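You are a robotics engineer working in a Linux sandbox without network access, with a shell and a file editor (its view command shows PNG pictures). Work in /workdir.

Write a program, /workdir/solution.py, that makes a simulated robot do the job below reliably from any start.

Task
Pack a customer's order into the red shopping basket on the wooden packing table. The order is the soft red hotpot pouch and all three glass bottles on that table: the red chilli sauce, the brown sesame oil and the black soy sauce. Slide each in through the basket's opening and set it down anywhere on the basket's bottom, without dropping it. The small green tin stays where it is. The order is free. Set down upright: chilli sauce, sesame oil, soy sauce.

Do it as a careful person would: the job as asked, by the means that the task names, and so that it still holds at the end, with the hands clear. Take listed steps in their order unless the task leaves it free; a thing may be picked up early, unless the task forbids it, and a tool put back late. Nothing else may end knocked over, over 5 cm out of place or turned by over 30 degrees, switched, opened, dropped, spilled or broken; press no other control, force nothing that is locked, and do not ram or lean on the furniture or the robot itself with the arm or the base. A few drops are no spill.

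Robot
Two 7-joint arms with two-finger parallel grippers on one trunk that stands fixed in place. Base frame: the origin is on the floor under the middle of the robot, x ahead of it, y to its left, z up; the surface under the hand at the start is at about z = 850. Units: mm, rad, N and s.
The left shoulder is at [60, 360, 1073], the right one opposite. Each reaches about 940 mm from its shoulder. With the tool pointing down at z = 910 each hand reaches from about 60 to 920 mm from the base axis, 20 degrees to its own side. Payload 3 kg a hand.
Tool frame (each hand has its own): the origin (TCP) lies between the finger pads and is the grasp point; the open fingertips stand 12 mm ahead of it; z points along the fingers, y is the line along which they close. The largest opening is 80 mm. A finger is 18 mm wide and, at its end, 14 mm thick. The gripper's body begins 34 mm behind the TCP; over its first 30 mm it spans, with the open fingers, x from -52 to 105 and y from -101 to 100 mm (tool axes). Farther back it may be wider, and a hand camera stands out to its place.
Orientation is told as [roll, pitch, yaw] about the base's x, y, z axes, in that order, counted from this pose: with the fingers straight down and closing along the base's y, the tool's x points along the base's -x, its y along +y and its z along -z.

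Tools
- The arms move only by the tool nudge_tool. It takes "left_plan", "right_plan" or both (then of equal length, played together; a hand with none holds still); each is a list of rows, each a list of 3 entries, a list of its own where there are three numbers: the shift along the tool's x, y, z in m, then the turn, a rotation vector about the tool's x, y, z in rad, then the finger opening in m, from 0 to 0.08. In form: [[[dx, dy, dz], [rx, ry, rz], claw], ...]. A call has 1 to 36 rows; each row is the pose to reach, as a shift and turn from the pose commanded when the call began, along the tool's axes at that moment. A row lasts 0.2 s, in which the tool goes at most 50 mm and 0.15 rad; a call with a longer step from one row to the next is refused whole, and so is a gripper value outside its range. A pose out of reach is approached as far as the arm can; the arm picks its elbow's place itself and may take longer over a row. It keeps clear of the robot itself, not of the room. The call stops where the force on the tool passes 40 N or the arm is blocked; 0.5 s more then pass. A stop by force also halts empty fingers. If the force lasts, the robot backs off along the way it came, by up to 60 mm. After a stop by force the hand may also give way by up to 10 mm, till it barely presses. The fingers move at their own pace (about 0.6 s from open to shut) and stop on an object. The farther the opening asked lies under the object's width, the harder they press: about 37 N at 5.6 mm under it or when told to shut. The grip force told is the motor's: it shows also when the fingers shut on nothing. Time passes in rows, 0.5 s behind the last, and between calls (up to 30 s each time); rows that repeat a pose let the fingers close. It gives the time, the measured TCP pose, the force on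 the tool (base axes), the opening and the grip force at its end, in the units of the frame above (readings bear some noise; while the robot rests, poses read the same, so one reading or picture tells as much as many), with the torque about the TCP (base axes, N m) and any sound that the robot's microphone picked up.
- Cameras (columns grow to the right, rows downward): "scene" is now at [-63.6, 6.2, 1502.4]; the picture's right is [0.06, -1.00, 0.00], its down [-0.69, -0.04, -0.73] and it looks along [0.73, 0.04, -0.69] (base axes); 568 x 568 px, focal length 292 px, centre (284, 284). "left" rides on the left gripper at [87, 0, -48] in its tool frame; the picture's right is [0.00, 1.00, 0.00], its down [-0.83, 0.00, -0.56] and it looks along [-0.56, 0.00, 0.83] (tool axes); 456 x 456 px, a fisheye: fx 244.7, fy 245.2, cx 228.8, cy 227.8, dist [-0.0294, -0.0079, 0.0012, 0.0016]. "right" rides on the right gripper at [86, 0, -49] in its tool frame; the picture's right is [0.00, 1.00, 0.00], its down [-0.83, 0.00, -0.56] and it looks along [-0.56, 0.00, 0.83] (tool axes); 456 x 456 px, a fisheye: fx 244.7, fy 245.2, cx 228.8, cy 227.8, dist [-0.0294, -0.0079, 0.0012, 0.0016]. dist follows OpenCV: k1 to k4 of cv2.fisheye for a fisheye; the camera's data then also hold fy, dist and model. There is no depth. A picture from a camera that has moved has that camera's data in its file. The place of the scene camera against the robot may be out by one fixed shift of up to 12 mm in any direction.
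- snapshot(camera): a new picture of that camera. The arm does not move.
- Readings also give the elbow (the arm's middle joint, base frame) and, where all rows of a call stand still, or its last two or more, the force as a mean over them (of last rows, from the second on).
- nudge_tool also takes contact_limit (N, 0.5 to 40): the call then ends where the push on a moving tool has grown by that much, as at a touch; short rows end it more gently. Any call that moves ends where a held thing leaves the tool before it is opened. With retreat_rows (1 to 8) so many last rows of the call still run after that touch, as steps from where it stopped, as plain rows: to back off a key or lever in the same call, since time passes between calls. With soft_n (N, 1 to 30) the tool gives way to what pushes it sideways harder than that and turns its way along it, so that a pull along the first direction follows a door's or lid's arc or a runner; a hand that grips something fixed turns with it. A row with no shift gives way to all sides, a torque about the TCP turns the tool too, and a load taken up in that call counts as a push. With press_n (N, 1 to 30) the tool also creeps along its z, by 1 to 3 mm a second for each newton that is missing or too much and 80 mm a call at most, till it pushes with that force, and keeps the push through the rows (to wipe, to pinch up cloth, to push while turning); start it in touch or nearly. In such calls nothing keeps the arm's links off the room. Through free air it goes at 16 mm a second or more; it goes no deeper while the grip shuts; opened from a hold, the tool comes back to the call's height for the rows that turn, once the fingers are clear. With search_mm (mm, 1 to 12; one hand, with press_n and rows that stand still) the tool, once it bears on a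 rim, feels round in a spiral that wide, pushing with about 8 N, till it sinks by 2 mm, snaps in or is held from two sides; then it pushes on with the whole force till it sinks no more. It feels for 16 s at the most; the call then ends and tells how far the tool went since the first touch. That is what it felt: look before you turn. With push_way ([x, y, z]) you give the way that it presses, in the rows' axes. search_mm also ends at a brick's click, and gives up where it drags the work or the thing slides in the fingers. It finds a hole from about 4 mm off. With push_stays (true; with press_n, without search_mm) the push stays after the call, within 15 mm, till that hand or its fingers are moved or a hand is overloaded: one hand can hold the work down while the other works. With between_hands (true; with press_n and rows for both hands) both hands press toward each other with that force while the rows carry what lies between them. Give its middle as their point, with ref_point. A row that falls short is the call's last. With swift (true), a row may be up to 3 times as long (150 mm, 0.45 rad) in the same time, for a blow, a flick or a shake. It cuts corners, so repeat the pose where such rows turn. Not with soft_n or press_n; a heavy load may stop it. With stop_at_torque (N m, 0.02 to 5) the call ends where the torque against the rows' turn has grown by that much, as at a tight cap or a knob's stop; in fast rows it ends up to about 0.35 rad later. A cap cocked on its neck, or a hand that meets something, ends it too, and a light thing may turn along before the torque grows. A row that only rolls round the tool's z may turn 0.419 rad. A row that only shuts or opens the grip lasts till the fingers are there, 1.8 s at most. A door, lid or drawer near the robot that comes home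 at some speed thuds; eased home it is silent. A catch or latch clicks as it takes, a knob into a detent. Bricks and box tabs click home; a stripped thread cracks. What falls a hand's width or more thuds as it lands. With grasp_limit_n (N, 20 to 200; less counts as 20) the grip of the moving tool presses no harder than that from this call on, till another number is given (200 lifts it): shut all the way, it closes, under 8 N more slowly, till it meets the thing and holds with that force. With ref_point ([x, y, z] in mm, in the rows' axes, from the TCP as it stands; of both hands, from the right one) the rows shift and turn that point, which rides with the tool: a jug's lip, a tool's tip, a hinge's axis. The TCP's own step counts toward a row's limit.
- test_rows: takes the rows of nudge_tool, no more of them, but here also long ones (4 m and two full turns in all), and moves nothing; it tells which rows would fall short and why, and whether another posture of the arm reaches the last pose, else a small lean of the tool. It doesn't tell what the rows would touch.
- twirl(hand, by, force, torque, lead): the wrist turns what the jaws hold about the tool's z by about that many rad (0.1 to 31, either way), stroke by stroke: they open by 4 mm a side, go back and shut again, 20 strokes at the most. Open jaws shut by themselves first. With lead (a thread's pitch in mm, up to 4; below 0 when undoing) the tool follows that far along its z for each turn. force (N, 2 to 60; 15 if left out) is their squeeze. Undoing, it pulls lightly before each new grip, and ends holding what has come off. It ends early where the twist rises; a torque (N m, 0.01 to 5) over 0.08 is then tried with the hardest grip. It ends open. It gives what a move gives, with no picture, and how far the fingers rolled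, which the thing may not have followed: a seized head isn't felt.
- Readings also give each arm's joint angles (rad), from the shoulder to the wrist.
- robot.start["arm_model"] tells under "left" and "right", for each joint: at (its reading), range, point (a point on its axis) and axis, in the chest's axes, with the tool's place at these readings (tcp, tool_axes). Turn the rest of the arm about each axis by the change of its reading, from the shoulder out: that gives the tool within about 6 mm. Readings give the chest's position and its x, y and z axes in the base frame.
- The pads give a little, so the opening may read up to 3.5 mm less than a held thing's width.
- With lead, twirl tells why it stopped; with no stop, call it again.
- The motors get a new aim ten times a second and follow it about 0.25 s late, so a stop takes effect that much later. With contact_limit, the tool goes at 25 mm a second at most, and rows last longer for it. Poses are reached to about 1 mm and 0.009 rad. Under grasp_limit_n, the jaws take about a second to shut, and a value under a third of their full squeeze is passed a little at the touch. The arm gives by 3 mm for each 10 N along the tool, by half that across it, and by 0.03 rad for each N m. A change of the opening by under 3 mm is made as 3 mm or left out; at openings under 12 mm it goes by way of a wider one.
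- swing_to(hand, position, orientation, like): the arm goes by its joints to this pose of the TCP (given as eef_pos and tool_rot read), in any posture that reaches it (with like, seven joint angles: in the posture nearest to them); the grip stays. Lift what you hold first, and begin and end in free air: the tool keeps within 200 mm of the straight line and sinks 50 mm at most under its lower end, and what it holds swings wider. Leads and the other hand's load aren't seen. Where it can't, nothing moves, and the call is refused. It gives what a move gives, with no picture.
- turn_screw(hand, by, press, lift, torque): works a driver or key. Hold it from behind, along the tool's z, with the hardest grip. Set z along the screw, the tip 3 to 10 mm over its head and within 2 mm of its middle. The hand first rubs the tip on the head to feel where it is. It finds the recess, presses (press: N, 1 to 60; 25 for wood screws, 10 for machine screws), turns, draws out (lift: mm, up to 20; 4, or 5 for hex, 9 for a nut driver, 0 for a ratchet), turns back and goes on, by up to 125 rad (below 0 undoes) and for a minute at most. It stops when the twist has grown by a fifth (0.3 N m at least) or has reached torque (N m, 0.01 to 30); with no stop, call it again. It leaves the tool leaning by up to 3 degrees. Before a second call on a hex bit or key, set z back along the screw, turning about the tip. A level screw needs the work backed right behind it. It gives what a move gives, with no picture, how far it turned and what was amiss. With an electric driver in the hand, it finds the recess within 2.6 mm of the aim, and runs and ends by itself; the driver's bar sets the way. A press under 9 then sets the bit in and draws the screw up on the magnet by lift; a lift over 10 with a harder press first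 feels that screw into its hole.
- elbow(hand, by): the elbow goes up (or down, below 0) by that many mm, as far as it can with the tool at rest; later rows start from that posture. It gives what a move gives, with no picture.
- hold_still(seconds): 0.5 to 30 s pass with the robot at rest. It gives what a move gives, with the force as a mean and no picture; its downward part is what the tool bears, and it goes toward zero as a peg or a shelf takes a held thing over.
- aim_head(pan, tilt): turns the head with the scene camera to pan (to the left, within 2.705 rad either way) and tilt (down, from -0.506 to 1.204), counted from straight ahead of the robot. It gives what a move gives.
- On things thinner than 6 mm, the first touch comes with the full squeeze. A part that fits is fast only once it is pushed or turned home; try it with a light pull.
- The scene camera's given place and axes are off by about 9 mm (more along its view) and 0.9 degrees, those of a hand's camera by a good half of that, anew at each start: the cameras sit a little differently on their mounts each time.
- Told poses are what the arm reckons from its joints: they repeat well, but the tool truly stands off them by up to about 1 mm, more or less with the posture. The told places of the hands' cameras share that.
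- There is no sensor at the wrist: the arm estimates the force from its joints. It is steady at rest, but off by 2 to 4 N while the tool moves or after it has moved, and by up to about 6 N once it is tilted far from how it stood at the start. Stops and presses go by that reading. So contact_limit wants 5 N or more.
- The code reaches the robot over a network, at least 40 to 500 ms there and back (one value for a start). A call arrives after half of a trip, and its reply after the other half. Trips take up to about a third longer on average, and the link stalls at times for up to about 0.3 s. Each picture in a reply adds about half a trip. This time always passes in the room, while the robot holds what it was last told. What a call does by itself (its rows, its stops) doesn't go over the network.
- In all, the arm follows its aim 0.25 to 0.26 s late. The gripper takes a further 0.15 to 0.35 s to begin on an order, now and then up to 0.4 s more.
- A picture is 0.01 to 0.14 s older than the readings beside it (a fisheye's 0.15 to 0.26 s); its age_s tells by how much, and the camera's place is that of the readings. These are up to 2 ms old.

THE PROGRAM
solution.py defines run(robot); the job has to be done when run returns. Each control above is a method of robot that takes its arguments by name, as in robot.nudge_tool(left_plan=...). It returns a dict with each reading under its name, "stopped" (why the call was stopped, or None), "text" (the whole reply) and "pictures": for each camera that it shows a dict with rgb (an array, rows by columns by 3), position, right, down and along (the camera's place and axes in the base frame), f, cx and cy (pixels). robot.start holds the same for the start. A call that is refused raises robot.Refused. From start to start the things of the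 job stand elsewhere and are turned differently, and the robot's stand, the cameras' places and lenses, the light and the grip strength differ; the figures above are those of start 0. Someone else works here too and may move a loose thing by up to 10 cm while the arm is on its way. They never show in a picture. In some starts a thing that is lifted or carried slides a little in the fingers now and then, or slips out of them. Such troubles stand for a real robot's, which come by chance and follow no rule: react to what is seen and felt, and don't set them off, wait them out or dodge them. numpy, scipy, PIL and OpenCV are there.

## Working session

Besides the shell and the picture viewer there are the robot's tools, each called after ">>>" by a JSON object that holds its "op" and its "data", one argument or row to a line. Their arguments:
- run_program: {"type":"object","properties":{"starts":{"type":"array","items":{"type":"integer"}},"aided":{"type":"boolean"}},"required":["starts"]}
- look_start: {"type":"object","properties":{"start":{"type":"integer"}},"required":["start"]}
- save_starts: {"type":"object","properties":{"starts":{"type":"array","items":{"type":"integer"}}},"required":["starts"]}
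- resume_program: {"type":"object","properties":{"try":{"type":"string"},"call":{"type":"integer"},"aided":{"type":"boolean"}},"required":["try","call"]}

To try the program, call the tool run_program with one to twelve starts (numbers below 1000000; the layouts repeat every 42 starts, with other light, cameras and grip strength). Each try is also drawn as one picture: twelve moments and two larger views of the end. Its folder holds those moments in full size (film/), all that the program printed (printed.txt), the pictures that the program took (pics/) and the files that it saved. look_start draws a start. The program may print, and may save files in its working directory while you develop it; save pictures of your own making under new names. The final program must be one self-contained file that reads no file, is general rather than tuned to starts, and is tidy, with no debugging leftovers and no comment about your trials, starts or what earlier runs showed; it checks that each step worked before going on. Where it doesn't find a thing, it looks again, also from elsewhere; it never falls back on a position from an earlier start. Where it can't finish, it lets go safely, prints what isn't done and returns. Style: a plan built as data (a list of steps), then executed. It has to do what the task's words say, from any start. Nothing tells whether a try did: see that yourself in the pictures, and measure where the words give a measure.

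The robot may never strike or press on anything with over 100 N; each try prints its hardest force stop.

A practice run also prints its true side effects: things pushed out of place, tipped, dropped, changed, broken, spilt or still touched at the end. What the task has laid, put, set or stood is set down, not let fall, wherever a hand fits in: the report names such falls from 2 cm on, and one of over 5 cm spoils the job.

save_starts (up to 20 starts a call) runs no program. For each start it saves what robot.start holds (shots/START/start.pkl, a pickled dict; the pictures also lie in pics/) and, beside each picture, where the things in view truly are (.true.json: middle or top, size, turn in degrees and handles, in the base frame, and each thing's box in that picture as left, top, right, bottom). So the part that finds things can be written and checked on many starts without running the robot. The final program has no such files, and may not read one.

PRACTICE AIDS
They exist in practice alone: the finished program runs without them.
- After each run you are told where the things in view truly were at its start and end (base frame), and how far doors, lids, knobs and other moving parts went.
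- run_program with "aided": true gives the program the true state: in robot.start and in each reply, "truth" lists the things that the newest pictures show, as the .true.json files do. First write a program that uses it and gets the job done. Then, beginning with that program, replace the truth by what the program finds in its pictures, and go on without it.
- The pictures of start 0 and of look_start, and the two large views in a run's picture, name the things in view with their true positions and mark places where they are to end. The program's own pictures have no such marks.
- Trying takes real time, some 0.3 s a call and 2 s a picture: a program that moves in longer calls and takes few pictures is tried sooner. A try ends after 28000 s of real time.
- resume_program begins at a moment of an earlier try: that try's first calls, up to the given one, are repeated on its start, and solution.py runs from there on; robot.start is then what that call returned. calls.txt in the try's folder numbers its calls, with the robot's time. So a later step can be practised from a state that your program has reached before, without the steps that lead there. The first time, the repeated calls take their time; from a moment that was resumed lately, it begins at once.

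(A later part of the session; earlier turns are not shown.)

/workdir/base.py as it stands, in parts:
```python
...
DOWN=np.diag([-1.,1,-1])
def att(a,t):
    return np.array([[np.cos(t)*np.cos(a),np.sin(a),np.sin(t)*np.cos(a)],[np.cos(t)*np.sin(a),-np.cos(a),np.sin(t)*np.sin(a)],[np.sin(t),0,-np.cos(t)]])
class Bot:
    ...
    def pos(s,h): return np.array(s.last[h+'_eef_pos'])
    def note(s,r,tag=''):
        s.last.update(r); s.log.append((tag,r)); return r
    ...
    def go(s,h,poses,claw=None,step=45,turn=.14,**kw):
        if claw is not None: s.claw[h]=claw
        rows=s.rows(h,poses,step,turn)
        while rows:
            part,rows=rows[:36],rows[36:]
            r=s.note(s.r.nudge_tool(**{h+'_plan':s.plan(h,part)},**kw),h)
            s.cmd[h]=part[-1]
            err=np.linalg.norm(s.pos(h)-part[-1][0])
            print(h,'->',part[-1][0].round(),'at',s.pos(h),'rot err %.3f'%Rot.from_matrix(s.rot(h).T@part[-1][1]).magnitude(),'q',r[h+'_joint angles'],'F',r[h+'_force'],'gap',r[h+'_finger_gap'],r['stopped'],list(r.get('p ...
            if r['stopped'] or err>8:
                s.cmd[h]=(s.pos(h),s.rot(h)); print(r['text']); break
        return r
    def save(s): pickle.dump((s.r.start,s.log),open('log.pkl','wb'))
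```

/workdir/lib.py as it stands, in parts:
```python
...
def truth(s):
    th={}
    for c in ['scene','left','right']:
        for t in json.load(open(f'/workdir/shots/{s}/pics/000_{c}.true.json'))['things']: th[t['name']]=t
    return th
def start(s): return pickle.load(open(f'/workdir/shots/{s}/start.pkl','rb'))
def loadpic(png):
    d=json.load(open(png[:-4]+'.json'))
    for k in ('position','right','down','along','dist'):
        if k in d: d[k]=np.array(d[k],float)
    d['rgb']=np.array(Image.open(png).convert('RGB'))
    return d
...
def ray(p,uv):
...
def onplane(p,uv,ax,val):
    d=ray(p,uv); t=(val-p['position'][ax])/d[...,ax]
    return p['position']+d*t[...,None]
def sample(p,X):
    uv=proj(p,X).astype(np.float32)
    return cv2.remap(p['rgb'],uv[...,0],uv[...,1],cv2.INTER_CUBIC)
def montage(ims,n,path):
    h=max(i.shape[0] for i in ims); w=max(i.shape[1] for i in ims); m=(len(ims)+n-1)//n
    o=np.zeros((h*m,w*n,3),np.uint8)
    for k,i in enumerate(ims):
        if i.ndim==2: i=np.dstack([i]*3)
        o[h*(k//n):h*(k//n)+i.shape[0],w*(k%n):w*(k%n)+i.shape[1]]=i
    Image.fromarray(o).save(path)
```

```bash
cd /workdir; ls runs/003_start0 runs/003_start0/pics runs/003_start0/film; cut -c1-330 runs/003_start0/printed.txt | grep -v '^left_\|^right_\|^chest\|^head\|^clock' | head -30; cat runs/003_start0/calls.txt | cut -c1-100 | head -5; python3 -c "
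import pickle
s,l=pickle.load(open('runs/003_start0/log.pkl','rb'))
print(l[0][1].keys()); print(l[4][1]['pictures'].keys(), l[4][1].get('truth')[:1])"
```

```text
runs/003_start0:
calls.txt
film
film.png
log.pkl
pics
printed.txt
solution.py

runs/003_start0/film:
00_0s.png
01_9s.png
02_9s.png
03_18s.png
04_18s.png
05_23s.png
06_23s.png
07_30s.png
08_37s.png
09_43s.png
10_43s.png
11_47s.png

runs/003_start0/pics:
000_left.json
000_left.png
000_right.json
000_right.png
000_scene.json
000_scene.png
007_scene.json
007_scene.png
['Refused', 'start']
left -> [ 430.  330. 1280.] at [ 429.9  329.9 1279.3] rot err 0.003 q [0.072, -0.557, 0.007, 2.079, 0.003, 1.618, 0.077] F [1.0, -1.4, -0.4] gap 80.0 None [] 2.1
left joints allow a turn about the tool's z of: [5.236, -3.491]
left -> [ 520.  300. 1280.] at [ 520.6  300.5 1279.8] rot err 0.008 q [0.681, -0.75, -0.415, 2.431, -0.723, 0.738, -2.505] F [-1.6, 1.3, 2.7] gap 80.0 None [] 8.6
right -> [ 430. -330. 1280.] at [ 430.3 -330.4 1279.3] rot err 0.004 q [0.093, -0.557, -0.009, 2.079, -0.003, 1.616, 0.084] F [1.0, 0.6, -1.0] gap 80.0 None [] 11.1
right joints allow a turn about the tool's z of: [3.491, -5.236]
right -> [ 520. -300. 1280.] at [ 519.9 -300.4 1279.7] rot err 0.002 q [0.705, -0.761, -0.435, 2.433, -0.745, 0.742, -2.492] F [-0.7, -2.6, -1.5] gap 80.0 None [] 17.6
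taken
{'stopped': None, 'text': 'left hand would fall short: row 2 (row 2: the arm is stretched; short by 151.0 mm and 0.105 rad; no clear posture reaches the last pose from here)', 'left hand would fall short': 'row 2 (row 2: the arm is stretched; short by 151.0 mm and 0.105 rad; no clear posture reaches the last pose from here)', 't
left -> [ 600.  300. 1400.] at [ 599.5  299.7 1400.2] rot err 0.003 q [0.262, -0.459, -0.248, 2.18, -1.368, 0.059, -1.873] F [-4.6, 1.3, 3.0] gap 80.0 None [] 20.6
left -> [ 600.  300. 1200.] at [ 600.   299.1 1218.6] rot err 0.035 q [1.215, -0.789, -1.004, 2.545, -2.854, 0.848, -0.897] F [-3.2, -0.6, 3.9] gap 80.0 None [] 23.5
left hand out of reach, approached as far as the arm can: row 5 (row 5: joint 5 at its end (1 is at the shoulder); short by 19.0 mm and 0.035 rad)
left joints allow a turn about the tool's z of: [2.793, -3.316]
left -> [ 600.  300. 1300.] at [ 599.8  301.  1300.2] rot err 0.004 q [1.131, -0.66, -0.78, 2.171, -0.927, 0.827, -2.428] F [-0.3, 0.4, 1.8] gap 80.0 None [] 25.9
left -> [ 600.  100. 1300.] at [ 599.3  100.5 1300.2] rot err 0.006 q [1.466, -0.422, -0.862, 2.037, -0.731, 0.688, -2.56] F [-1.9, 2.2, 3.6] gap 80.0 None [] 27.8
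left -> [ 600.  100. 1300.] at [ 599.1  100.4 1300. ] rot err 0.006 q [1.464, -0.424, -0.862, 2.039, -0.733, 0.686, -2.56] F [-2.5, 1.3, 3.9] gap 0.0 None [] 30.3
left -> [ 600.  100. 1300.] at [ 599.1  100.4 1300. ] rot err 0.006 q [1.464, -0.424, -0.862, 2.039, -0.733, 0.686, -2.56] F [-2.6, 1.3, 3.9] gap 80.0 None [] 32.8
left -> [ 600.  100. 1300.] at [ 599.2  100.7 1299.5] rot err 0.005 q [1.276, -0.182, -0.609, 1.85, -0.853, 1.108, -1.876] F [-0.9, 0.2, 3.1] gap 80.0 None [] 34.7
left -> [ 620.  257. 1200.] at [ 619.6  257.7 1199.5] rot err 0.006 q [1.21, -0.51, -0.929, 2.285, -1.087, 0.592, -2.203] F [-1.3, 0.8, 2.7] gap 80.0 None [] 36.8
left -> [ 650.  257. 1140.] at [ 650.1  257.8 1140. ] rot err 0.002 q [1.286, -0.295, -1.115, 2.276, -1.073, 0.36, -2.157] F [-1.3, 0.1, 2.3] gap 80.0 None [] 38.2
right -> [ 600. -300. 1400.] at [ 600.2 -299.  1399.8] rot err 0.005 q [0.298, -0.459, -0.276, 2.171, -1.421, 0.07, -1.836] F [2.3, -2.4, -0.4] gap 80.0 None [] 40.3
right -> [ 600. -300. 1200.] at [ 600.6 -299.7 1218.3] rot err 0.032 q [1.211, -0.78, -1.002, 2.545, -2.859, 0.848, -0.887] F [2.1, -3.4, 0.8] gap 80.0 None [] 42.9
right hand out of reach, approached as far as the arm can: row 5 (row 5: joint 5 at its end (1 is at the shoulder); short by 18.0 mm and 0.035 rad)
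right joints allow a turn about the tool's z of: [3.316, -2.793]
right -> [ 600. -300. 1300.] at [ 600.  -299.8 1300.4] rot err 0.007 q [1.124, -0.649, -0.771, 2.166, -0.916, 0.833, -2.433] F [2.5, -2.1, -0.8] gap 80.0 None [] 45.3
1 2.1 s nudge_tool
2 8.6 s nudge_tool
3 11.1 s nudge_tool
4 17.6 s nudge_tool
5 18.1 s snapshot
dict_keys(['stopped', 'text', 'clock', 'left_eef_pos', 'left_tool_rot', 'left_force', 'left_wrist_torque', 'left_finger_gap', 'left_grasp_force', 'left_joint angles', 'left_elbow', 'right_eef_pos', 'right_tool_rot', 'right_force', 'right_wrist_torque', 'right_finger_gap', 'right_grasp_force', 'right_joint angles', 'right_elbow', "left joints allow a turn about the tool's z of", 'chest position', 'chest axes', 'head pan, tilt', 'truth', 'pictures'])
dict_keys(['scene']) [{'name': 'chilli sauce bottle', 'centre': [661.0, 257.0, 975.0], 'size': [62.0, 59.0, 250.0], 'yaw': -90.0, 'tilt': 0, 'foot_top_z': [850.0, 1100.0]}]
```

View /workdir/runs/003_start0/film.png

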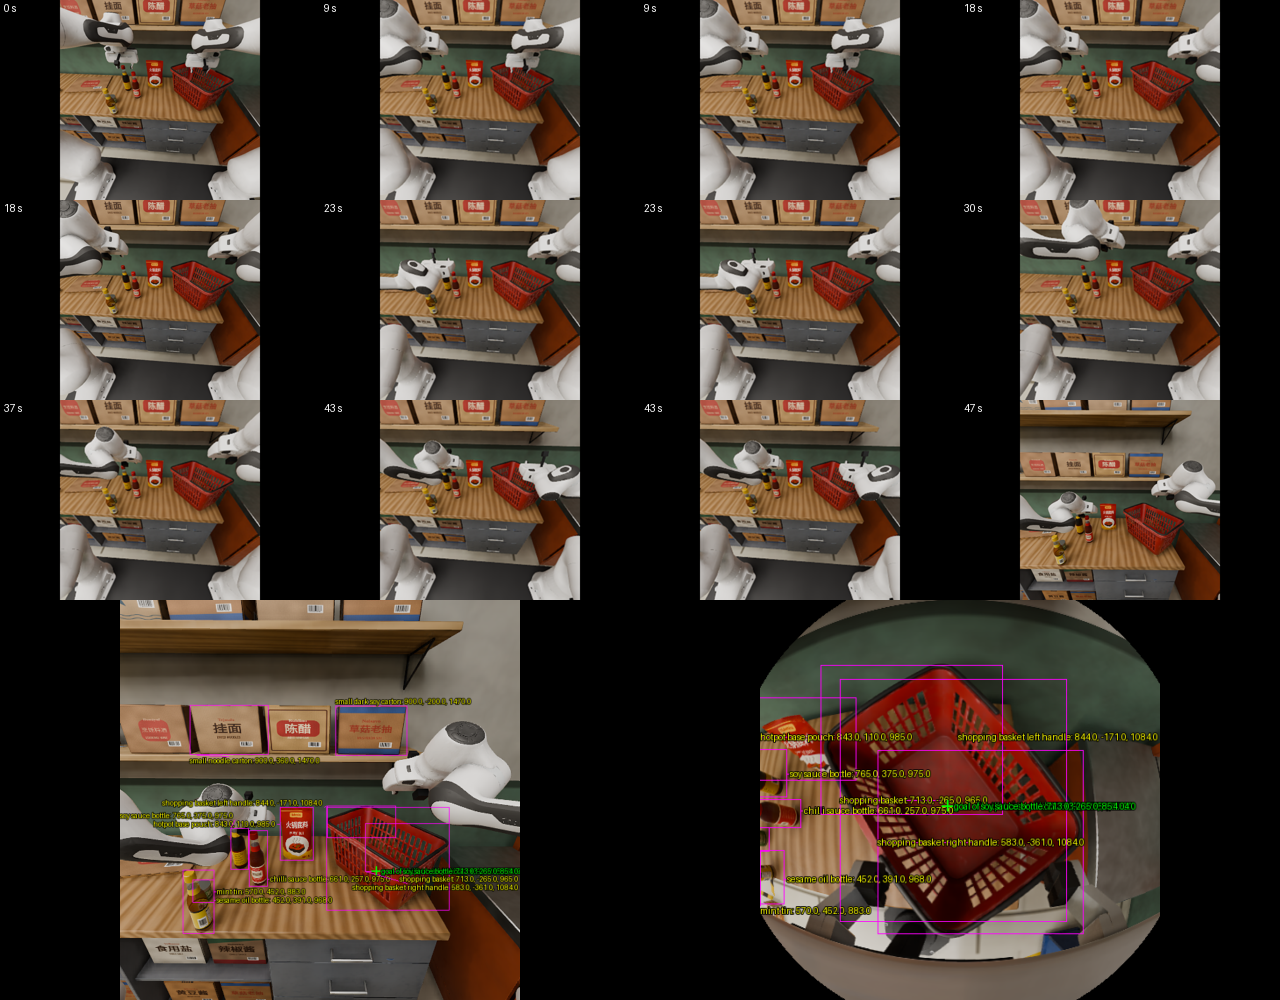

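```bash
cd /workdir; cat > kin.py <<'E'
import numpy as np
from scipy.spatial.transform import Rotation as Rot
class Kin:
    def __init__(s,m,chest):
        s.at=np.array(m['at']); s.lim=np.array(m['range']); s.pt=np.array(m['point'])+chest
        s.ax=np.array(m['axis']); s.ax/=np.linalg.norm(s.ax,axis=1)[:,None]
        s.tcp=np.array(m['tcp'])+chest; s.R=Rot.from_matrix(np.array(m['tool_axes']).T).as_matrix()
    def fk(s,q):
        R=np.eye(3); t=np.zeros(3); P=[];A=[]
        for i in range(7):
            P.append(R@s.pt[i]+t); A.append(R@s.ax[i])
            Q=Rot.from_rotvec(s.ax[i]*(q[i]-s.at[i])).as_matrix()
            t=t+R@(s.pt[i]-Q@s.pt[i]); R=R@Q
        return R@s.tcp+t,R@s.R,np.array(P),np.array(A)
    def step(s,q,p,R,W=np.ones(7),n=4):
        for _ in range(n):
            c,C,P,A=s.fk(q)
            J=np.vstack([np.cross(A,c-P).T/1000,A.T])
            e=np.r_[(p-c)/1000,Rot.from_matrix(R@C.T).as_rotvec()]
            q=q+W*(J.T@np.linalg.solve((J*W)@J.T+1e-6*np.eye(6),e))
        return q
E
cat > t1.py <<'E'
from kin import *; from base import *; import pickle
np.set_printoptions(precision=3,suppress=True,linewidth=150)
s,l=pickle.load(open('runs/003_start0/log.pkl','rb'))
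rad=np.radians
K=Kin(s['arm_model']['left'],np.array(s['chest position']))
segs=[[([581.7,287.6,1260],DOWN),([430,330,1280],DOWN)],[([430,330,1280],att(np.pi/2,0)),([480,330,1280],att(0,rad(20))),([520,300,1280],att(0,rad(45)))],
[([600,300,1400],att(0,rad(80)))],[([600,300,1200],att(0,rad(100)))],[([600,300,1300],att(0,rad(45)))],[([600,100,1300],att(rad(-20),rad(45)))],None,None,[([600,100,1300],att(rad(20),rad(45)))],[([620,257,1200],att(0,rad(45)))],[([650,257,1140],att(0,rad(45)))]]
rs=[r for t,r in l if t=='left']
q=np.array(s['left_joint angles'])
for sg,r in zip(segs,rs):
    qt=np.array(r['left_joint angles'])
    if sg:
        p,R=K.fk(q)[:2]
        for pp,RR in sg:
            rv=Rot.from_matrix(R.T@RR).as_rotvec()
            for u in np.linspace(0,1,40)[1:]:
                q=K.step(q,p+(np.array(pp)-p)*u,R@Rot.from_rotvec(rv*u).as_matrix(),n=2)
            p,R=np.array(pp),RR
        print('pred',q,'\ntrue',qt,'fk err',K.fk(qt)[0]-r['left_eef_pos'])
    q=qt
E
python3 t1.py
```

```text
pred [ 0.074 -0.554  0.005  2.074  0.003  1.621  0.078] 
true [ 0.072 -0.557  0.007  2.079  0.003  1.618  0.077] fk err [-0.28  -0.029 -0.117]
pred [ 0.685 -0.756 -0.42   2.435 -0.727  0.731 -2.503] 
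true [ 0.681 -0.75  -0.415  2.431 -0.723  0.738 -2.505] fk err [-0.123 -0.501 -0.192]
pred [ 0.263 -0.457 -0.249  2.175 -1.395  0.058 -1.848] 
true [ 0.262 -0.459 -0.248  2.18  -1.368  0.059 -1.873] fk err [ 0.273  0.711 -0.4  ]
pred [ 0.681 -0.439 -0.525  2.557 -2.933  0.826 -0.391] 
true [ 1.215 -0.789 -1.004  2.545 -2.854  0.848 -0.897] fk err [0.009 0.43  0.375]
pred [ 1.183 -0.688 -0.804  2.165 -0.978  0.86  -2.396] 
true [ 1.131 -0.66  -0.78   2.171 -0.927  0.827 -2.428] fk err [-0.132  0.045 -0.461]
pred [ 1.478 -0.426 -0.874  2.035 -0.73   0.688 -2.563] 
true [ 1.466 -0.422 -0.862  2.037 -0.731  0.688 -2.56 ] fk err [-0.165 -0.758 -0.295]
pred [ 1.311 -0.183 -0.641  1.847 -0.86   1.11  -1.87 ] 
true [ 1.276 -0.182 -0.609  1.85  -0.853  1.108 -1.876] fk err [-0.042 -0.204  0.596]
pred [ 1.175 -0.485 -0.901  2.284 -1.053  0.578 -2.216] 
true [ 1.21  -0.51  -0.929  2.285 -1.087  0.592 -2.203] fk err [ 0.07   0.323 -0.175]
pred [ 1.298 -0.299 -1.124  2.274 -1.084  0.368 -2.148] 
true [ 1.286 -0.295 -1.115  2.276 -1.073  0.36  -2.157] fk err [-0.198 -0.511  0.438]
```

```bash
cd /workdir; cat base.py > solution.py; cat >> solution.py <<'E'
def run(robot):
    b=Bot(robot); rad=np.radians
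    def snap(c): b.note(robot.snapshot(camera=c),'snap')
    for h,sg in(('left',1),('right',-1)):
        p=b.pos(h)
        r=b.go(h,[([p[0]-20,p[1],1260],DOWN),([430,sg*330,1280],DOWN)])
        r=b.note(robot.swing_to(hand=h,position=[520,sg*330,1280],orientation=[0,rad(45),np.pi],like=[0,-.6,0,2.3,0,.6,-3.1]))
        print(r['text'])
        b.cmd[h]=(np.array([520,sg*330,1280.]),att(0,rad(45)))
        snap(h)
    snap('scene')
    h='left'
    b.go(h,[([620,330,1400],att(0,rad(75)))]);snap(h)
    b.go(h,[([650,330,1220],att(0,rad(75)))]);snap(h)
    b.go(h,[([620,330,1300],att(0,rad(45)))]);snap(h)
    A=att(0,rad(40))
    b.go(h,[([630,257,1200],A)]);snap(h)
    b.go(h,[([640,257,1130],A)]);snap(h)
    b.go(h,[([661,257,1084],A)],step=15);snap(h)
    r=b.go(h,[([661,257,1084],A)],claw=0);snap(h);print(r['text'])
    b.go(h,[([661,257,1110],A)],step=15);snap(h)
    r=b.note(robot.hold_still(seconds=.5));print(r['left_force'],r['left_wrist_torque'],r['left_grasp_force'])
    b.go(h,[([661,257,1350],A)]);snap(h);snap('scene')
    A=att(rad(-35),rad(40))
    b.go(h,[([640,-100,1350],A)]);snap(h);snap('right');snap('scene')
    b.go(h,[([560,30,1350],A),([560,30,1100],A)])
    r=b.go(h,[([560,30,1075],A)],contact_limit=5);print(r['text'])
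    b.cmd[h]=(b.pos(h),A)
    b.go(h,[b.cmd[h]],claw=.08);snap(h)
    b.go(h,[([520,60,1200],A)]);snap(h)
    b.save()
E
```

```text
(no output)
```

>>> {"op": "run_program", "data": {
  "starts": [0],
  "aided": true
}}

```text
start 0: the program ran to its end; ended at 55 s after 37 calls; force stops 0; side effects: none; picture: runs/004_start0/film.png
truly, at the start (base frame, mm): chilli sauce bottle middle [661.0, 257.0, 975.0], turned -90.0 degrees; basket top [713.0, -265.0, 854.0], turned -144.0 degrees; sesame oil bottle middle [452.0, 391.0, 968.0], turned 90.0 degrees; hotpot base pouch middle [843.0, 110.0, 985.0], turned -92.0 degrees; soy sauce bottle middle [765.0, 375.0, 975.0], turned 176.0 degrees; shopping basket right handle middle [583.0, -361.0, 1084.0], turned to 90.0 degrees (shut 90.0, open -12.0); shopping basket middle [713.0, -265.0, 965.0], turned -144.0 degrees; shopping basket left handle middle [844.0, -171.0, 1084.0], turned to 90.0 degrees (shut 90.0, open -12.0); mint tin middle [570.0, 452.0, 883.0], turned 0.0 degrees; small dark soy carton middle [900.0, -200.0, 1470.0], turned -91.0 degrees; small noodle carton middle [900.0, 360.0, 1470.0], turned -86.0 degrees
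truly, at the end (base frame, mm): chilli sauce bottle middle [559.0, 31.0, 975.0], turned -125.0 degrees; basket top [713.0, -265.0, 854.0], turned -144.0 degrees; sesame oil bottle middle [452.0, 391.0, 968.0], turned 90.0 degrees; hotpot base pouch middle [843.0, 110.0, 985.0], turned -92.0 degrees; soy sauce bottle middle [765.0, 375.0, 975.0], turned 176.0 degrees; shopping basket right handle middle [583.0, -361.0, 1084.0], turned to 90.0 degrees (shut 90.0, open -12.0); shopping basket middle [713.0, -265.0, 965.0], turned -144.0 degrees; shopping basket left handle middle [844.0, -171.0, 1084.0], turned to 90.0 degrees (shut 90.0, open -12.0); small dark soy carton middle [900.0, -200.0, 1470.0], turned -91.0 degrees
truly, parts that move: shopping basket right handle turns from 90 (shut) to -12 (open) degrees: 90 at the start, 90 to 90 on the way, 90 at the end; shopping basket left handle turns from 90 (shut) to -12 (open) degrees: 90 at the start, 90 to 90 on the way, 90 at the end; packing table third bay top drawer slides from 0 (shut) to 336 (open) mm: 0 at the start, 0 to 0 on the way, 0 at the end
 [0.323, -0.059, 0.279, 2.393, 0.176, 0.106, -3.313] F [-1.6, 0.9, -4.0] gap 32.0 stopped in row 1 (left hand): the force on the tool changed by as much as was asked; the commanded pose now lies on the row's line, as far along as the tool got [] 49.8
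clock: 49.8
left_eef_pos: [559.8, 30.8, 1084.2]
left_tool_rot: [0.002, 0.702, 2.533]
left_force: [-1.6, 0.9, -4.0]
left_wrist_torque: [0.11, 0.14, 0.21]
left_finger_gap: 32.0
left_grasp_force: 37.2
left_joint angles: [0.323, -0.059, 0.279, 2.393, 0.176, 0.106, -3.313]
left_elbow: [110.1, 319.1, 1393.0]
right_eef_pos: [520.2, -330.2, 1279.9]
right_tool_rot: [0.004, 0.787, -3.14]
right_force: [2.3, -1.4, 0.0]
right_wrist_torque: [0.36, 0.42, -0.04]
right_finger_gap: 80.0
right_grasp_force: 0.0
right_joint angles: [0.164, -0.7, -0.079, 2.487, -0.206, 0.576, -2.932]
right_elbow: [-77.9, -388.9, 1368.0]
left joints allow a turn about the tool's z of: [0.349, -6.109]
chest position: [-0.0, 0.1, 1073.1]
chest axes: [[1.0, 0.0, 0.0], [0.0, 1.0, 0.0], [0.0, 0.0, 1.0]]
head pan, tilt: [0.061, 0.757]
stopped in row 1 (left hand): the force on the tool changed by as much as was asked; the commanded pose now lies on the row's line, as far along as the tool got
clock: 49.8
left_eef_pos: [559.8, 30.8, 1084.2]
left_tool_rot: [0.002, 0.702, 2.533]
left_force: [-1.6, 0.9, -4.0]
left_wrist_torque: [0.11, 0.14, 0.21]
left_finger_gap: 32.0
left_grasp_force: 37.2
left_joint angles: [0.323, -0.059, 0.279, 2.393, 0.176, 0.106, -3.313]
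left_elbow: [110.1, 319.1, 1393.0]
right_eef_pos: [520.2, -330.2, 1279.9]
right_tool_rot: [0.004, 0.787, -3.14]
right_force: [2.3, -1.4, 0.0]
right_wrist_torque: [0.36, 0.42, -0.04]
right_finger_gap: 80.0
right_grasp_force: 0.0
right_joint angles: [0.164, -0.7, -0.079, 2.487, -0.206, 0.576, -2.932]
right_elbow: [-77.9, -388.9, 1368.0]
left joints allow a turn about the tool's z of: [0.349, -6.109]
chest position: [-0.0, 0.1, 1073.1]
chest axes: [[1.0, 0.0, 0.0], [0.0, 1.0, 0.0], [0.0, 0.0, 1.0]]
head pan, tilt: [0.061, 0.757]
stopped in row 1 (left hand): the force on the tool changed by as much as was asked; the commanded pose now lies on the row's line, as far along as the tool got
left -> [ 560.   31. 1084.] at [ 560.    30.5 1084.2] rot err 0.004 q [0.323, -0.058, 0.279, 2.393, 0.175, 0.105, -3.311] F [-1.6, 2.0, 3.2] gap 80.0 None [] 52.5
left -> [ 520.   60. 1200.] at [ 520.1   59.3 1199. ] rot err 0.002 q [0.358, -0.36, 0.216, 2.381, 0.223, 0.419, -3.335] F [-2.1, 1.1, 1.6] gap 80.0 None [] 54.6
```

```bash
cd /workdir; grep -- '->' runs/004_start0/printed.txt | cut -c1-175|tail -n +3; ls runs/004_start0/pics/*.png | xargs -n1 basename | tr '\n' ' '; python3 - <<'E'
from lib import *
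fs=sorted(glob.glob('runs/004_start0/pics/*left.png'))[1:]+sorted(glob.glob('runs/004_start0/pics/*right.png'))[-1:]
ims=[]
for f in fs[:11]+fs[-1:]:
    im=loadpic(f)['rgb'].copy(); cv2.putText(im,f.split('/')[-1],(5,15),0,.5,(255,255,0)); ims.append(im)
montage(ims,4,'v/a.png')
E
```

```text
left -> [ 620.  330. 1400.] at [ 619.6  330.4 1400.1] rot err 0.002 q [-0.066, -0.424, 0.079, 2.267, -0.18, -0.01, -2.927] F [-3.2, 0.6, 3.9] gap 80.0 None [] 18.4
left -> [ 650.  330. 1220.] at [ 649.9  329.9 1220.5] rot err 0.006 q [-0.492, -0.168, 0.538, 2.489, 0.033, -0.515, -3.077] F [-2.5, -0.7, 3.8] gap 80.0 None [] 20.9
left -> [ 620.  330. 1300.] at [ 619.9  329.  1299.7] rot err 0.004 q [0.138, -0.379, -0.07, 2.192, -0.134, 0.546, -2.998] F [0.0, 0.5, 2.8] gap 80.0 None [] 23.5
left -> [ 630.  257. 1200.] at [ 629.7  257.6 1199.6] rot err 0.006 q [0.12, -0.258, 0.059, 2.285, -0.248, 0.433, -2.766] F [-1.3, 1.7, 2.4] gap 80.0 None [] 25.7
left -> [ 640.  257. 1130.] at [ 640.2  256.9 1130.3] rot err 0.003 q [0.079, -0.154, 0.079, 2.354, -0.356, 0.264, -2.669] F [-2.0, 0.9, 2.9] gap 80.0 None [] 27.5
left -> [ 661.  257. 1084.] at [ 660.9  256.8 1084.1] rot err 0.003 q [0.037, -0.024, 0.091, 2.327, -0.508, 0.164, -2.539] F [-1.3, 1.0, 4.3] gap 80.0 None [] 29.9
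left -> [ 661.  257. 1084.] at [ 660.8  256.8 1084. ] rot err 0.002 q [0.037, -0.024, 0.091, 2.327, -0.511, 0.166, -2.536] F [-0.7, -0.1, 4.0] gap 32.0 None [] 32.7
left -> [ 661.  257. 1110.] at [ 660.6  257.2 1109.6] rot err 0.002 q [0.056, -0.066, 0.087, 2.311, -0.407, 0.223, -2.628] F [-1.3, 0.7, -7.6] gap 32.0 None [] 34.5
left -> [ 661.  257. 1350.] at [ 662.2  256.9 1349. ] rot err 0.002 q [0.072, -0.188, 0.112, 1.831, -0.136, 0.813, -2.894] F [-0.7, 0.4, -6.9] gap 32.0 None [] 38.7
left -> [ 640. -100. 1350.] at [ 639.7  -99.7 1350.2] rot err 0.000 q [0.374, 0.264, 0.374, 1.29, -0.195, 0.911, -2.988] F [-2.5, 1.3, -5.6] gap 32.0 None [] 43.1
left -> [ 560.   30. 1100.] at [ 559.4   30.7 1100.2] rot err 0.000 q [0.318, -0.089, 0.281, 2.379, 0.175, 0.152, -3.307] F [-2.8, 1.4, -6.9] gap 32.0 None [] 47.9
left -> [ 560.   30. 1075.] at [ 559.8   30.8 1084.2] rot err 0.004 q [0.323, -0.059, 0.279, 2.393, 0.176, 0.106, -3.313] F [-1.6, 0.9, -4.0] gap 32.0 stopped in row 1 (left h
left -> [ 560.   31. 1084.] at [ 560.    30.5 1084.2] rot err 0.004 q [0.323, -0.058, 0.279, 2.393, 0.175, 0.105, -3.311] F [-1.6, 2.0, 3.2] gap 80.0 None [] 52.5
left -> [ 520.   60. 1200.] at [ 520.1   59.3 1199. ] rot err 0.002 q [0.358, -0.36, 0.216, 2.381, 0.223, 0.419, -3.335] F [-2.1, 1.1, 1.6] gap 80.0 None [] 54.6
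000_left.png 000_right.png 000_scene.png 004_left.png 008_right.png 009_scene.png 011_left.png 013_left.png 016_left.png 018_left.png 020_left.png 023_left.png 025_left.png 027_left.png 031_left.png 032_scene.png 034_left.png 035_right.png 036_scene.png 041_left.png 043_left.png 
```

View /workdir/v/a.png

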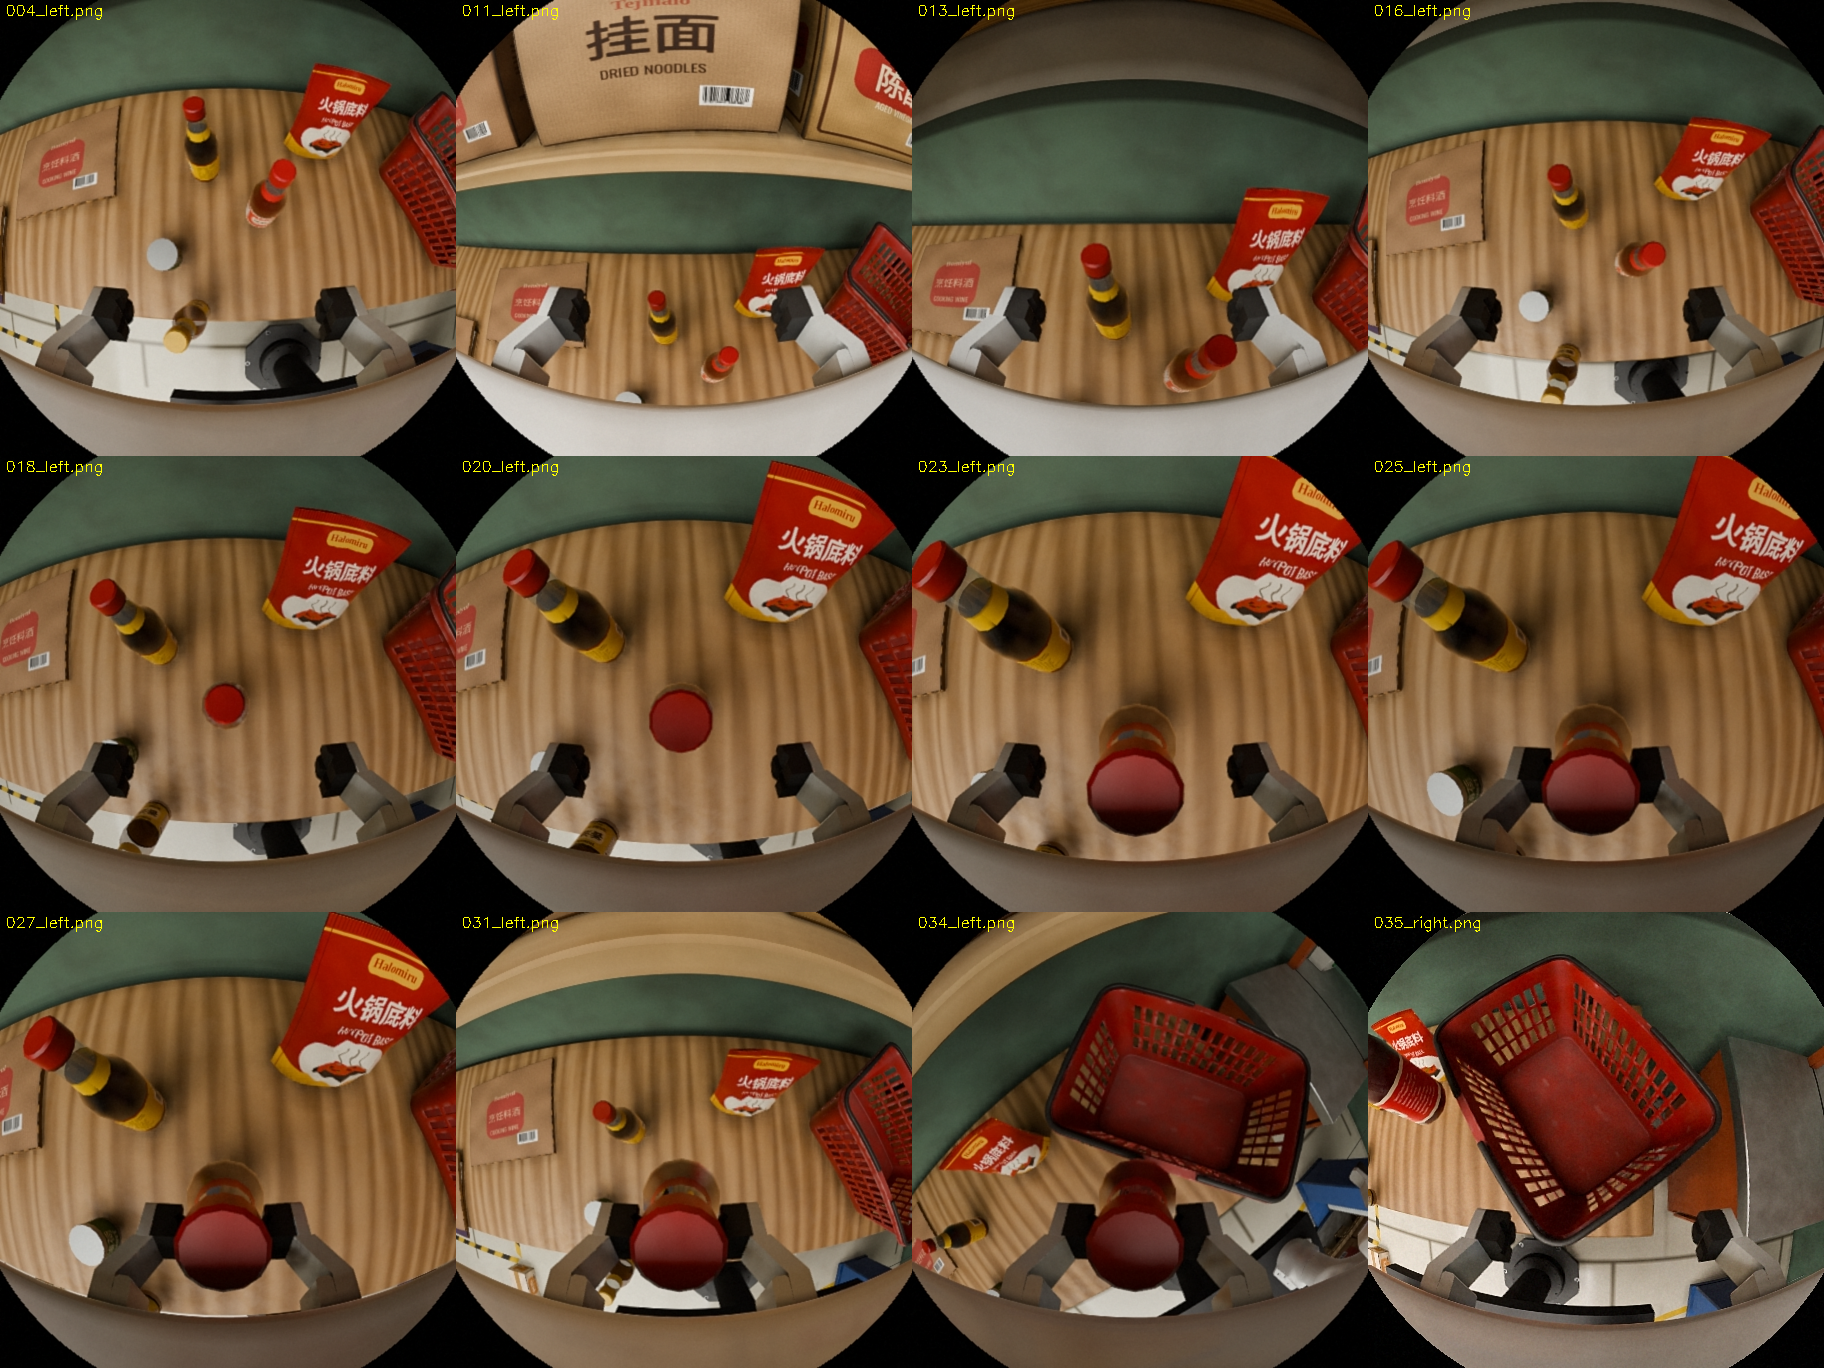

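```bash
cd /workdir; python3 - <<'E'
from lib import *
# side-elevation rays: draw each view's centre column as coloured rays in the x-z plane
ims=[]
P={n:loadpic(f'runs/004_start0/pics/{n:03d}_left.png') for n in (4,11,13,16,31)}
for n,p in P.items():
    col=cv2.GaussianBlur(p['rgb'].astype(np.float32),(0,0),.8)[:,215:240].mean(1)
    g=np.linalg.norm(col[2:]-col[:-2],axis=1)
    pk=[i+1 for i in range(1,len(g)-1) if g[i]>9 and g[i]>=g[i-1] and g[i]>g[i+1]]
    print(n,p['position'])
    for r in pk:
        d=ray(p,[228,r]); 
        if (n==11 and 130<r<270) or (n==13 and r<240) or (n==31 and r<140) or (n in(4,16) and (r<130 or 300<r<380)):
            print('   row',r,col[r-3].round(),col[r+3].round(),'slope %.4f'%(d[2]/d[0]),'x@1380 %.0f x@1350 %.0f x@850 %.0f'%tuple(onplane(p,[228,r],2,z)[0] for z in(1380,1350,850)),'z@1050 %.0f'%onplane(p,[228,r],0,1050)[2])
# elevations of the things
th=truth(0); out=[]
def elev(p,c,w,az=None,h=(840,1130),k=2):
    d=np.array(c[:2])-p['position'][:2]; d/=np.linalg.norm(d)
    u=np.array([d[1],-d[0],0]) if az is None else np.array([np.cos(az),np.sin(az),0])
    zs=np.arange(h[1],h[0],-1/k); ss=np.arange(-w,w,1/k)
    X=np.array([c[0],c[1],0.])+ss[None,:,None]*u+zs[:,None,None]*np.array([0,0,1.])
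    im=sample(p,X).copy()
    for z in range(850,1130,25):
        r=int((h[1]-z)*k); cv2.line(im,(0,r),(8,r),(255,255,0)); cv2.putText(im,str(z-850),(9,r+4),0,.35,(255,255,0))
    return im
S=loadpic('runs/004_start0/pics/009_scene.png')
for n in ['chilli sauce bottle','soy sauce bottle','sesame oil bottle']: out.append(elev(S,th[n]['centre'],60))
p=loadpic('runs/004_start0/pics/027_left.png'); out.append(elev(p,th['soy sauce bottle']['centre'],60))
out.append(elev(P[13],th['hotpot base pouch']['centre'],100,np.radians(-92)))
S=start(1)['pictures']['scene']; out.append(elev(S,truth(1)['hotpot base pouch']['centre'],80))
Image.fromarray(np.hstack(out)).save('v/a.png')
E
```

```text
4 [ 547.7  330.7 1375.2]
   row 80 [67. 79. 61.] [45. 56. 44.] slope -0.9835 x@1380 543 x@1350 573 x@850 1082 z@1050 881
   row 84 [54. 65. 51.] [46. 43. 26.] slope -1.0174 x@1380 543 x@1350 572 x@850 1064 z@1050 864
   row 88 [36. 45. 34.] [123.  88.  47.] slope -1.0524 x@1380 543 x@1350 572 x@850 1047 z@1050 847
   row 321 [162. 124.  86.] [170. 162. 145.] slope 4.9801 x@1380 549 x@1350 543 x@850 442 z@1050 3877
   row 345 [171. 163. 146.] [130. 120. 101.] slope 3.2579 x@1380 549 x@1350 540 x@850 386 z@1050 3012
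   row 348 [128. 119.  99.] [177. 170. 154.] slope 3.1182 x@1380 549 x@1350 540 x@850 379 z@1050 2941
11 [ 596.   330.9 1495.6]
   row 132 [94. 66. 36.] [148. 118.  77.] slope -0.5007 x@1380 827 x@1350 887 x@850 1885 z@1050 1268
   row 136 [134. 105.  69.] [173. 140.  96.] slope -0.5215 x@1380 818 x@1350 875 x@850 1834 z@1050 1259
   row 148 [178. 143.  97.] [198. 166. 124.] slope -0.5862 x@1380 793 x@1350 844 x@850 1697 z@1050 1229
   row 153 [198. 166. 123.] [186. 153. 107.] slope -0.6142 x@1380 784 x@1350 833 x@850 1647 z@1050 1217
   row 171 [193. 162. 120.] [61. 69. 52.] slope -0.7211 x@1380 756 x@1350 798 x@850 1491 z@1050 1168
   row 247 [67. 79. 61.] [38. 47. 36.] slope -1.3551 x@1380 681 x@1350 703 x@850 1072 z@1050 880
   row 254 [36. 43. 31.] [123.  88.  47.] slope -1.4395 x@1380 676 x@1350 697 x@850 1045 z@1050 842
13 [ 626.1  330.3 1316. ]
   row 2 [187. 184. 178.] [47. 38. 27.] slope 0.0941 x@1380 1306 x@1350 987 x@850 -4324 z@1050 1356
   row 79 [90. 80. 64.] [29. 31. 22.] slope -0.2471 x@1380 367 x@1350 488 x@850 2512 z@1050 1211
   row 100 [35. 40. 30.] [57. 67. 51.] slope -0.3434 x@1380 440 x@1350 527 x@850 1983 z@1050 1170
   row 217 [57. 68. 52.] [38. 46. 35.] slope -1.0557 x@1380 565 x@1350 594 x@850 1068 z@1050 868
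   row 220 [47. 56. 43.] [65. 55. 33.] slope -1.0819 x@1380 567 x@1350 595 x@850 1057 z@1050 857
   row 223 [38. 46. 35.] [115.  83.  45.] slope -1.1088 x@1380 568 x@1350 595 x@850 1046 z@1050 846
16 [ 647.5  329.4 1394.8]
   row 2 [138. 117.  96.] [27. 30. 20.] slope -0.4593 x@1380 680 x@1350 745 x@850 1834 z@1050 1210
   row 19 [31. 35. 24.] [54. 63. 47.] slope -0.5550 x@1380 674 x@1350 728 x@850 1629 z@1050 1171
   row 115 [56. 66. 51.] [34. 40. 29.] slope -1.3074 x@1380 659 x@1350 682 x@850 1064 z@1050 869
   row 121 [34. 40. 29.] [118.  84.  45.] slope -1.3773 x@1380 658 x@1350 680 x@850 1043 z@1050 840
   row 125 [106.  78.  44.] [129.  92.  50.] slope -1.4265 x@1380 658 x@1350 679 x@850 1029 z@1050 821
   row 361 [161. 126.  90.] [156. 148. 132.] slope 2.6679 x@1380 642 x@1350 631 x@850 443 z@1050 2469
   row 364 [142. 118.  90.] [189. 183. 171.] slope 2.5688 x@1380 642 x@1350 630 x@850 435 z@1050 2429
31 [ 697.2  257.3 1441.8]
   row 21 [157. 119.  70.] [177. 142.  97.] slope -0.6905 x@1380 787 x@1350 830 x@850 1554 z@1050 1198
   row 30 [175. 140.  95.] [165. 132.  85.] slope -0.7509 x@1380 780 x@1350 819 x@850 1485 z@1050 1177
   row 61 [168. 136.  91.] [56. 63. 46.] slope -0.9866 x@1380 760 x@1350 790 x@850 1297 z@1050 1094
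   row 117 [59. 71. 55.] [26. 33. 23.] slope -1.6098 x@1380 736 x@1350 754 x@850 1065 z@1050 874
   row 123 [26. 33. 23.] [110.  78.  39.] slope -1.7031 x@1380 733 x@1350 751 x@850 1045 z@1050 841
   row 130 [112.  79.  39.] [127.  90.  47.] slope -1.8223 x@1380 731 x@1350 748 x@850 1022 z@1050 799
```

View /workdir/v/a.png

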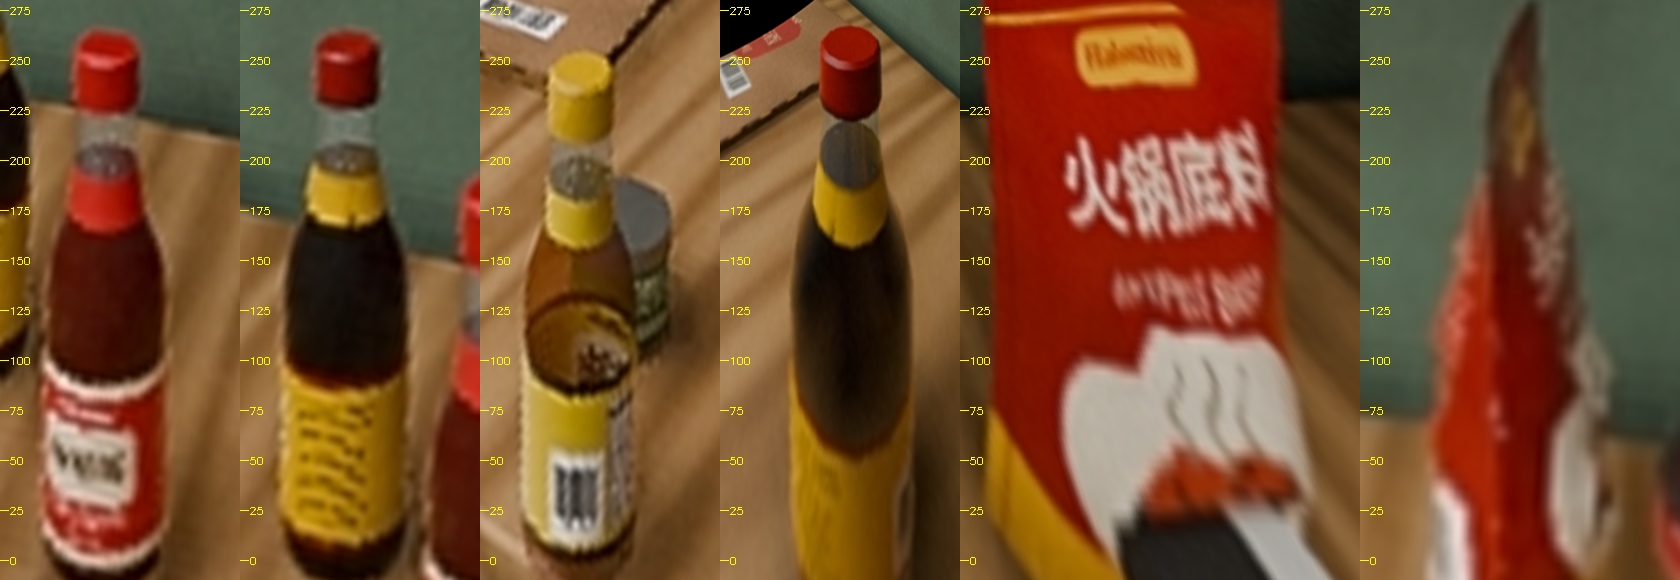

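```bash
cd /workdir; sed -i 's/^            print(h,/            out(h,/; s/; print(r\[.text.\]); break/; out([l for l in r["text"].split("\\n") if "short" in l]); break/' base.py; cat >> base.py <<'E'
def out(*a): print(*a,file=open('out.txt','a'))
E
cat base.py > solution.py; cat >> solution.py <<'E'
def run(robot):
    b=Bot(robot); rad=np.radians
    def snap(c): b.note(robot.snapshot(camera=c),'snap')
    def home(h,sg):
        r=b.note(robot.swing_to(hand=h,position=[520,sg*330,1280],orientation=[0,rad(45),np.pi],like=[0,-.6,0,2.3,0,.6,-3.1]))
        b.cmd[h]=(np.array([520,sg*330,1280.]),att(0,rad(45)))
    def probe(tag,h,p,d,A):
        p=np.array(p,float); b.go(h,[(p,A)])
        r=b.go(h,[(p+d,A)],step=2,contact_limit=5)
        out('PROBE',tag,b.pos(h),r[h+'_force'],bool(r['stopped']))
        b.cmd[h]=(b.pos(h),A); b.go(h,[(p,A)])
    for h,sg in(('left',1),('right',-1)):
        p=b.pos(h)
        b.go(h,[([p[0]-20,p[1],1260],DOWN),([430,sg*330,1280],DOWN)])
    home('right',-1)
    h='left'
    if robot.start['left_eef_pos'][0]>600:
        H=att(np.pi,rad(-90))
        b.go(h,[([600,330,1368],att(np.pi,rad(-50))),([730,330,1368],H)],claw=0)
        probe('front',h,[730,330,1368],[60,0,0],H)
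        b.go(h,[([730,330,1320],H)])
        probe('under',h,[790,330,1320],[0,0,50],H)
        b.go(h,[([790,330,1285],H)])
        for x in(825,845,875,900): probe('back %d'%x,h,[x,330,1285],[0,0,60],H)
        b.go(h,[([700,330,1300],H),([600,330,1368],att(np.pi,rad(-50))),([430,330,1280],DOWN)])
        home(h,1)
        A=att(0,rad(45))
        for z in(1285,1265,1245):
            probe('cam %d'%z,h,[700,330,z],[70,0,0],A)
        b.go(h,[([700,330,1215],A)])
        probe('camtop',h,[790,330,1215],[0,0,60],A)
        b.go(h,[([700,330,1215],A),([700,330,1150],A)])
        for t,z in((45,1160),(35,1160)):
            A=att(0,rad(t)); b.go(h,[([760,330,z],A)])
            probe('l7 %d'%t,h,[870 if t==45 else 825,330,z],[70,0,0],A)
        b.go(h,[([700,330,1200],A)])
    else:
        home(h,1)
        A=att(0,rad(50)); 
        b.go(h,[([700,150,1220],A)]);snap(h)
        b.go(h,[([800,150,1150],A)]);snap(h)
        b.go(h,[([865,150,1135],A)]);snap(h)
        b.go(h,[([890,150,1100],A)],step=15);snap(h)
        r=b.go(h,[([890,150,1100],A)],claw=0);snap(h);snap('scene')
        b.go(h,[([890,150,1115],A)],step=15);snap(h)
        b.go(h,[([700,180,1115],A)],step=25);snap(h);snap('scene')
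        b.go(h,[([680,180,1365],A)]);snap(h);snap('scene');snap('right')
        A=att(rad(-30),rad(50)); 
        b.go(h,[([680,200,1115],A)])
        r=b.go(h,[([680,200,1090],A)],contact_limit=5)
        b.cmd[h]=(b.pos(h),A)
        b.go(h,[b.cmd[h]],claw=.06);snap(h)
        b.go(h,[([650,220,1200],A)]);snap(h);snap('scene')
    b.save()
E
```

```text
(no output)
```

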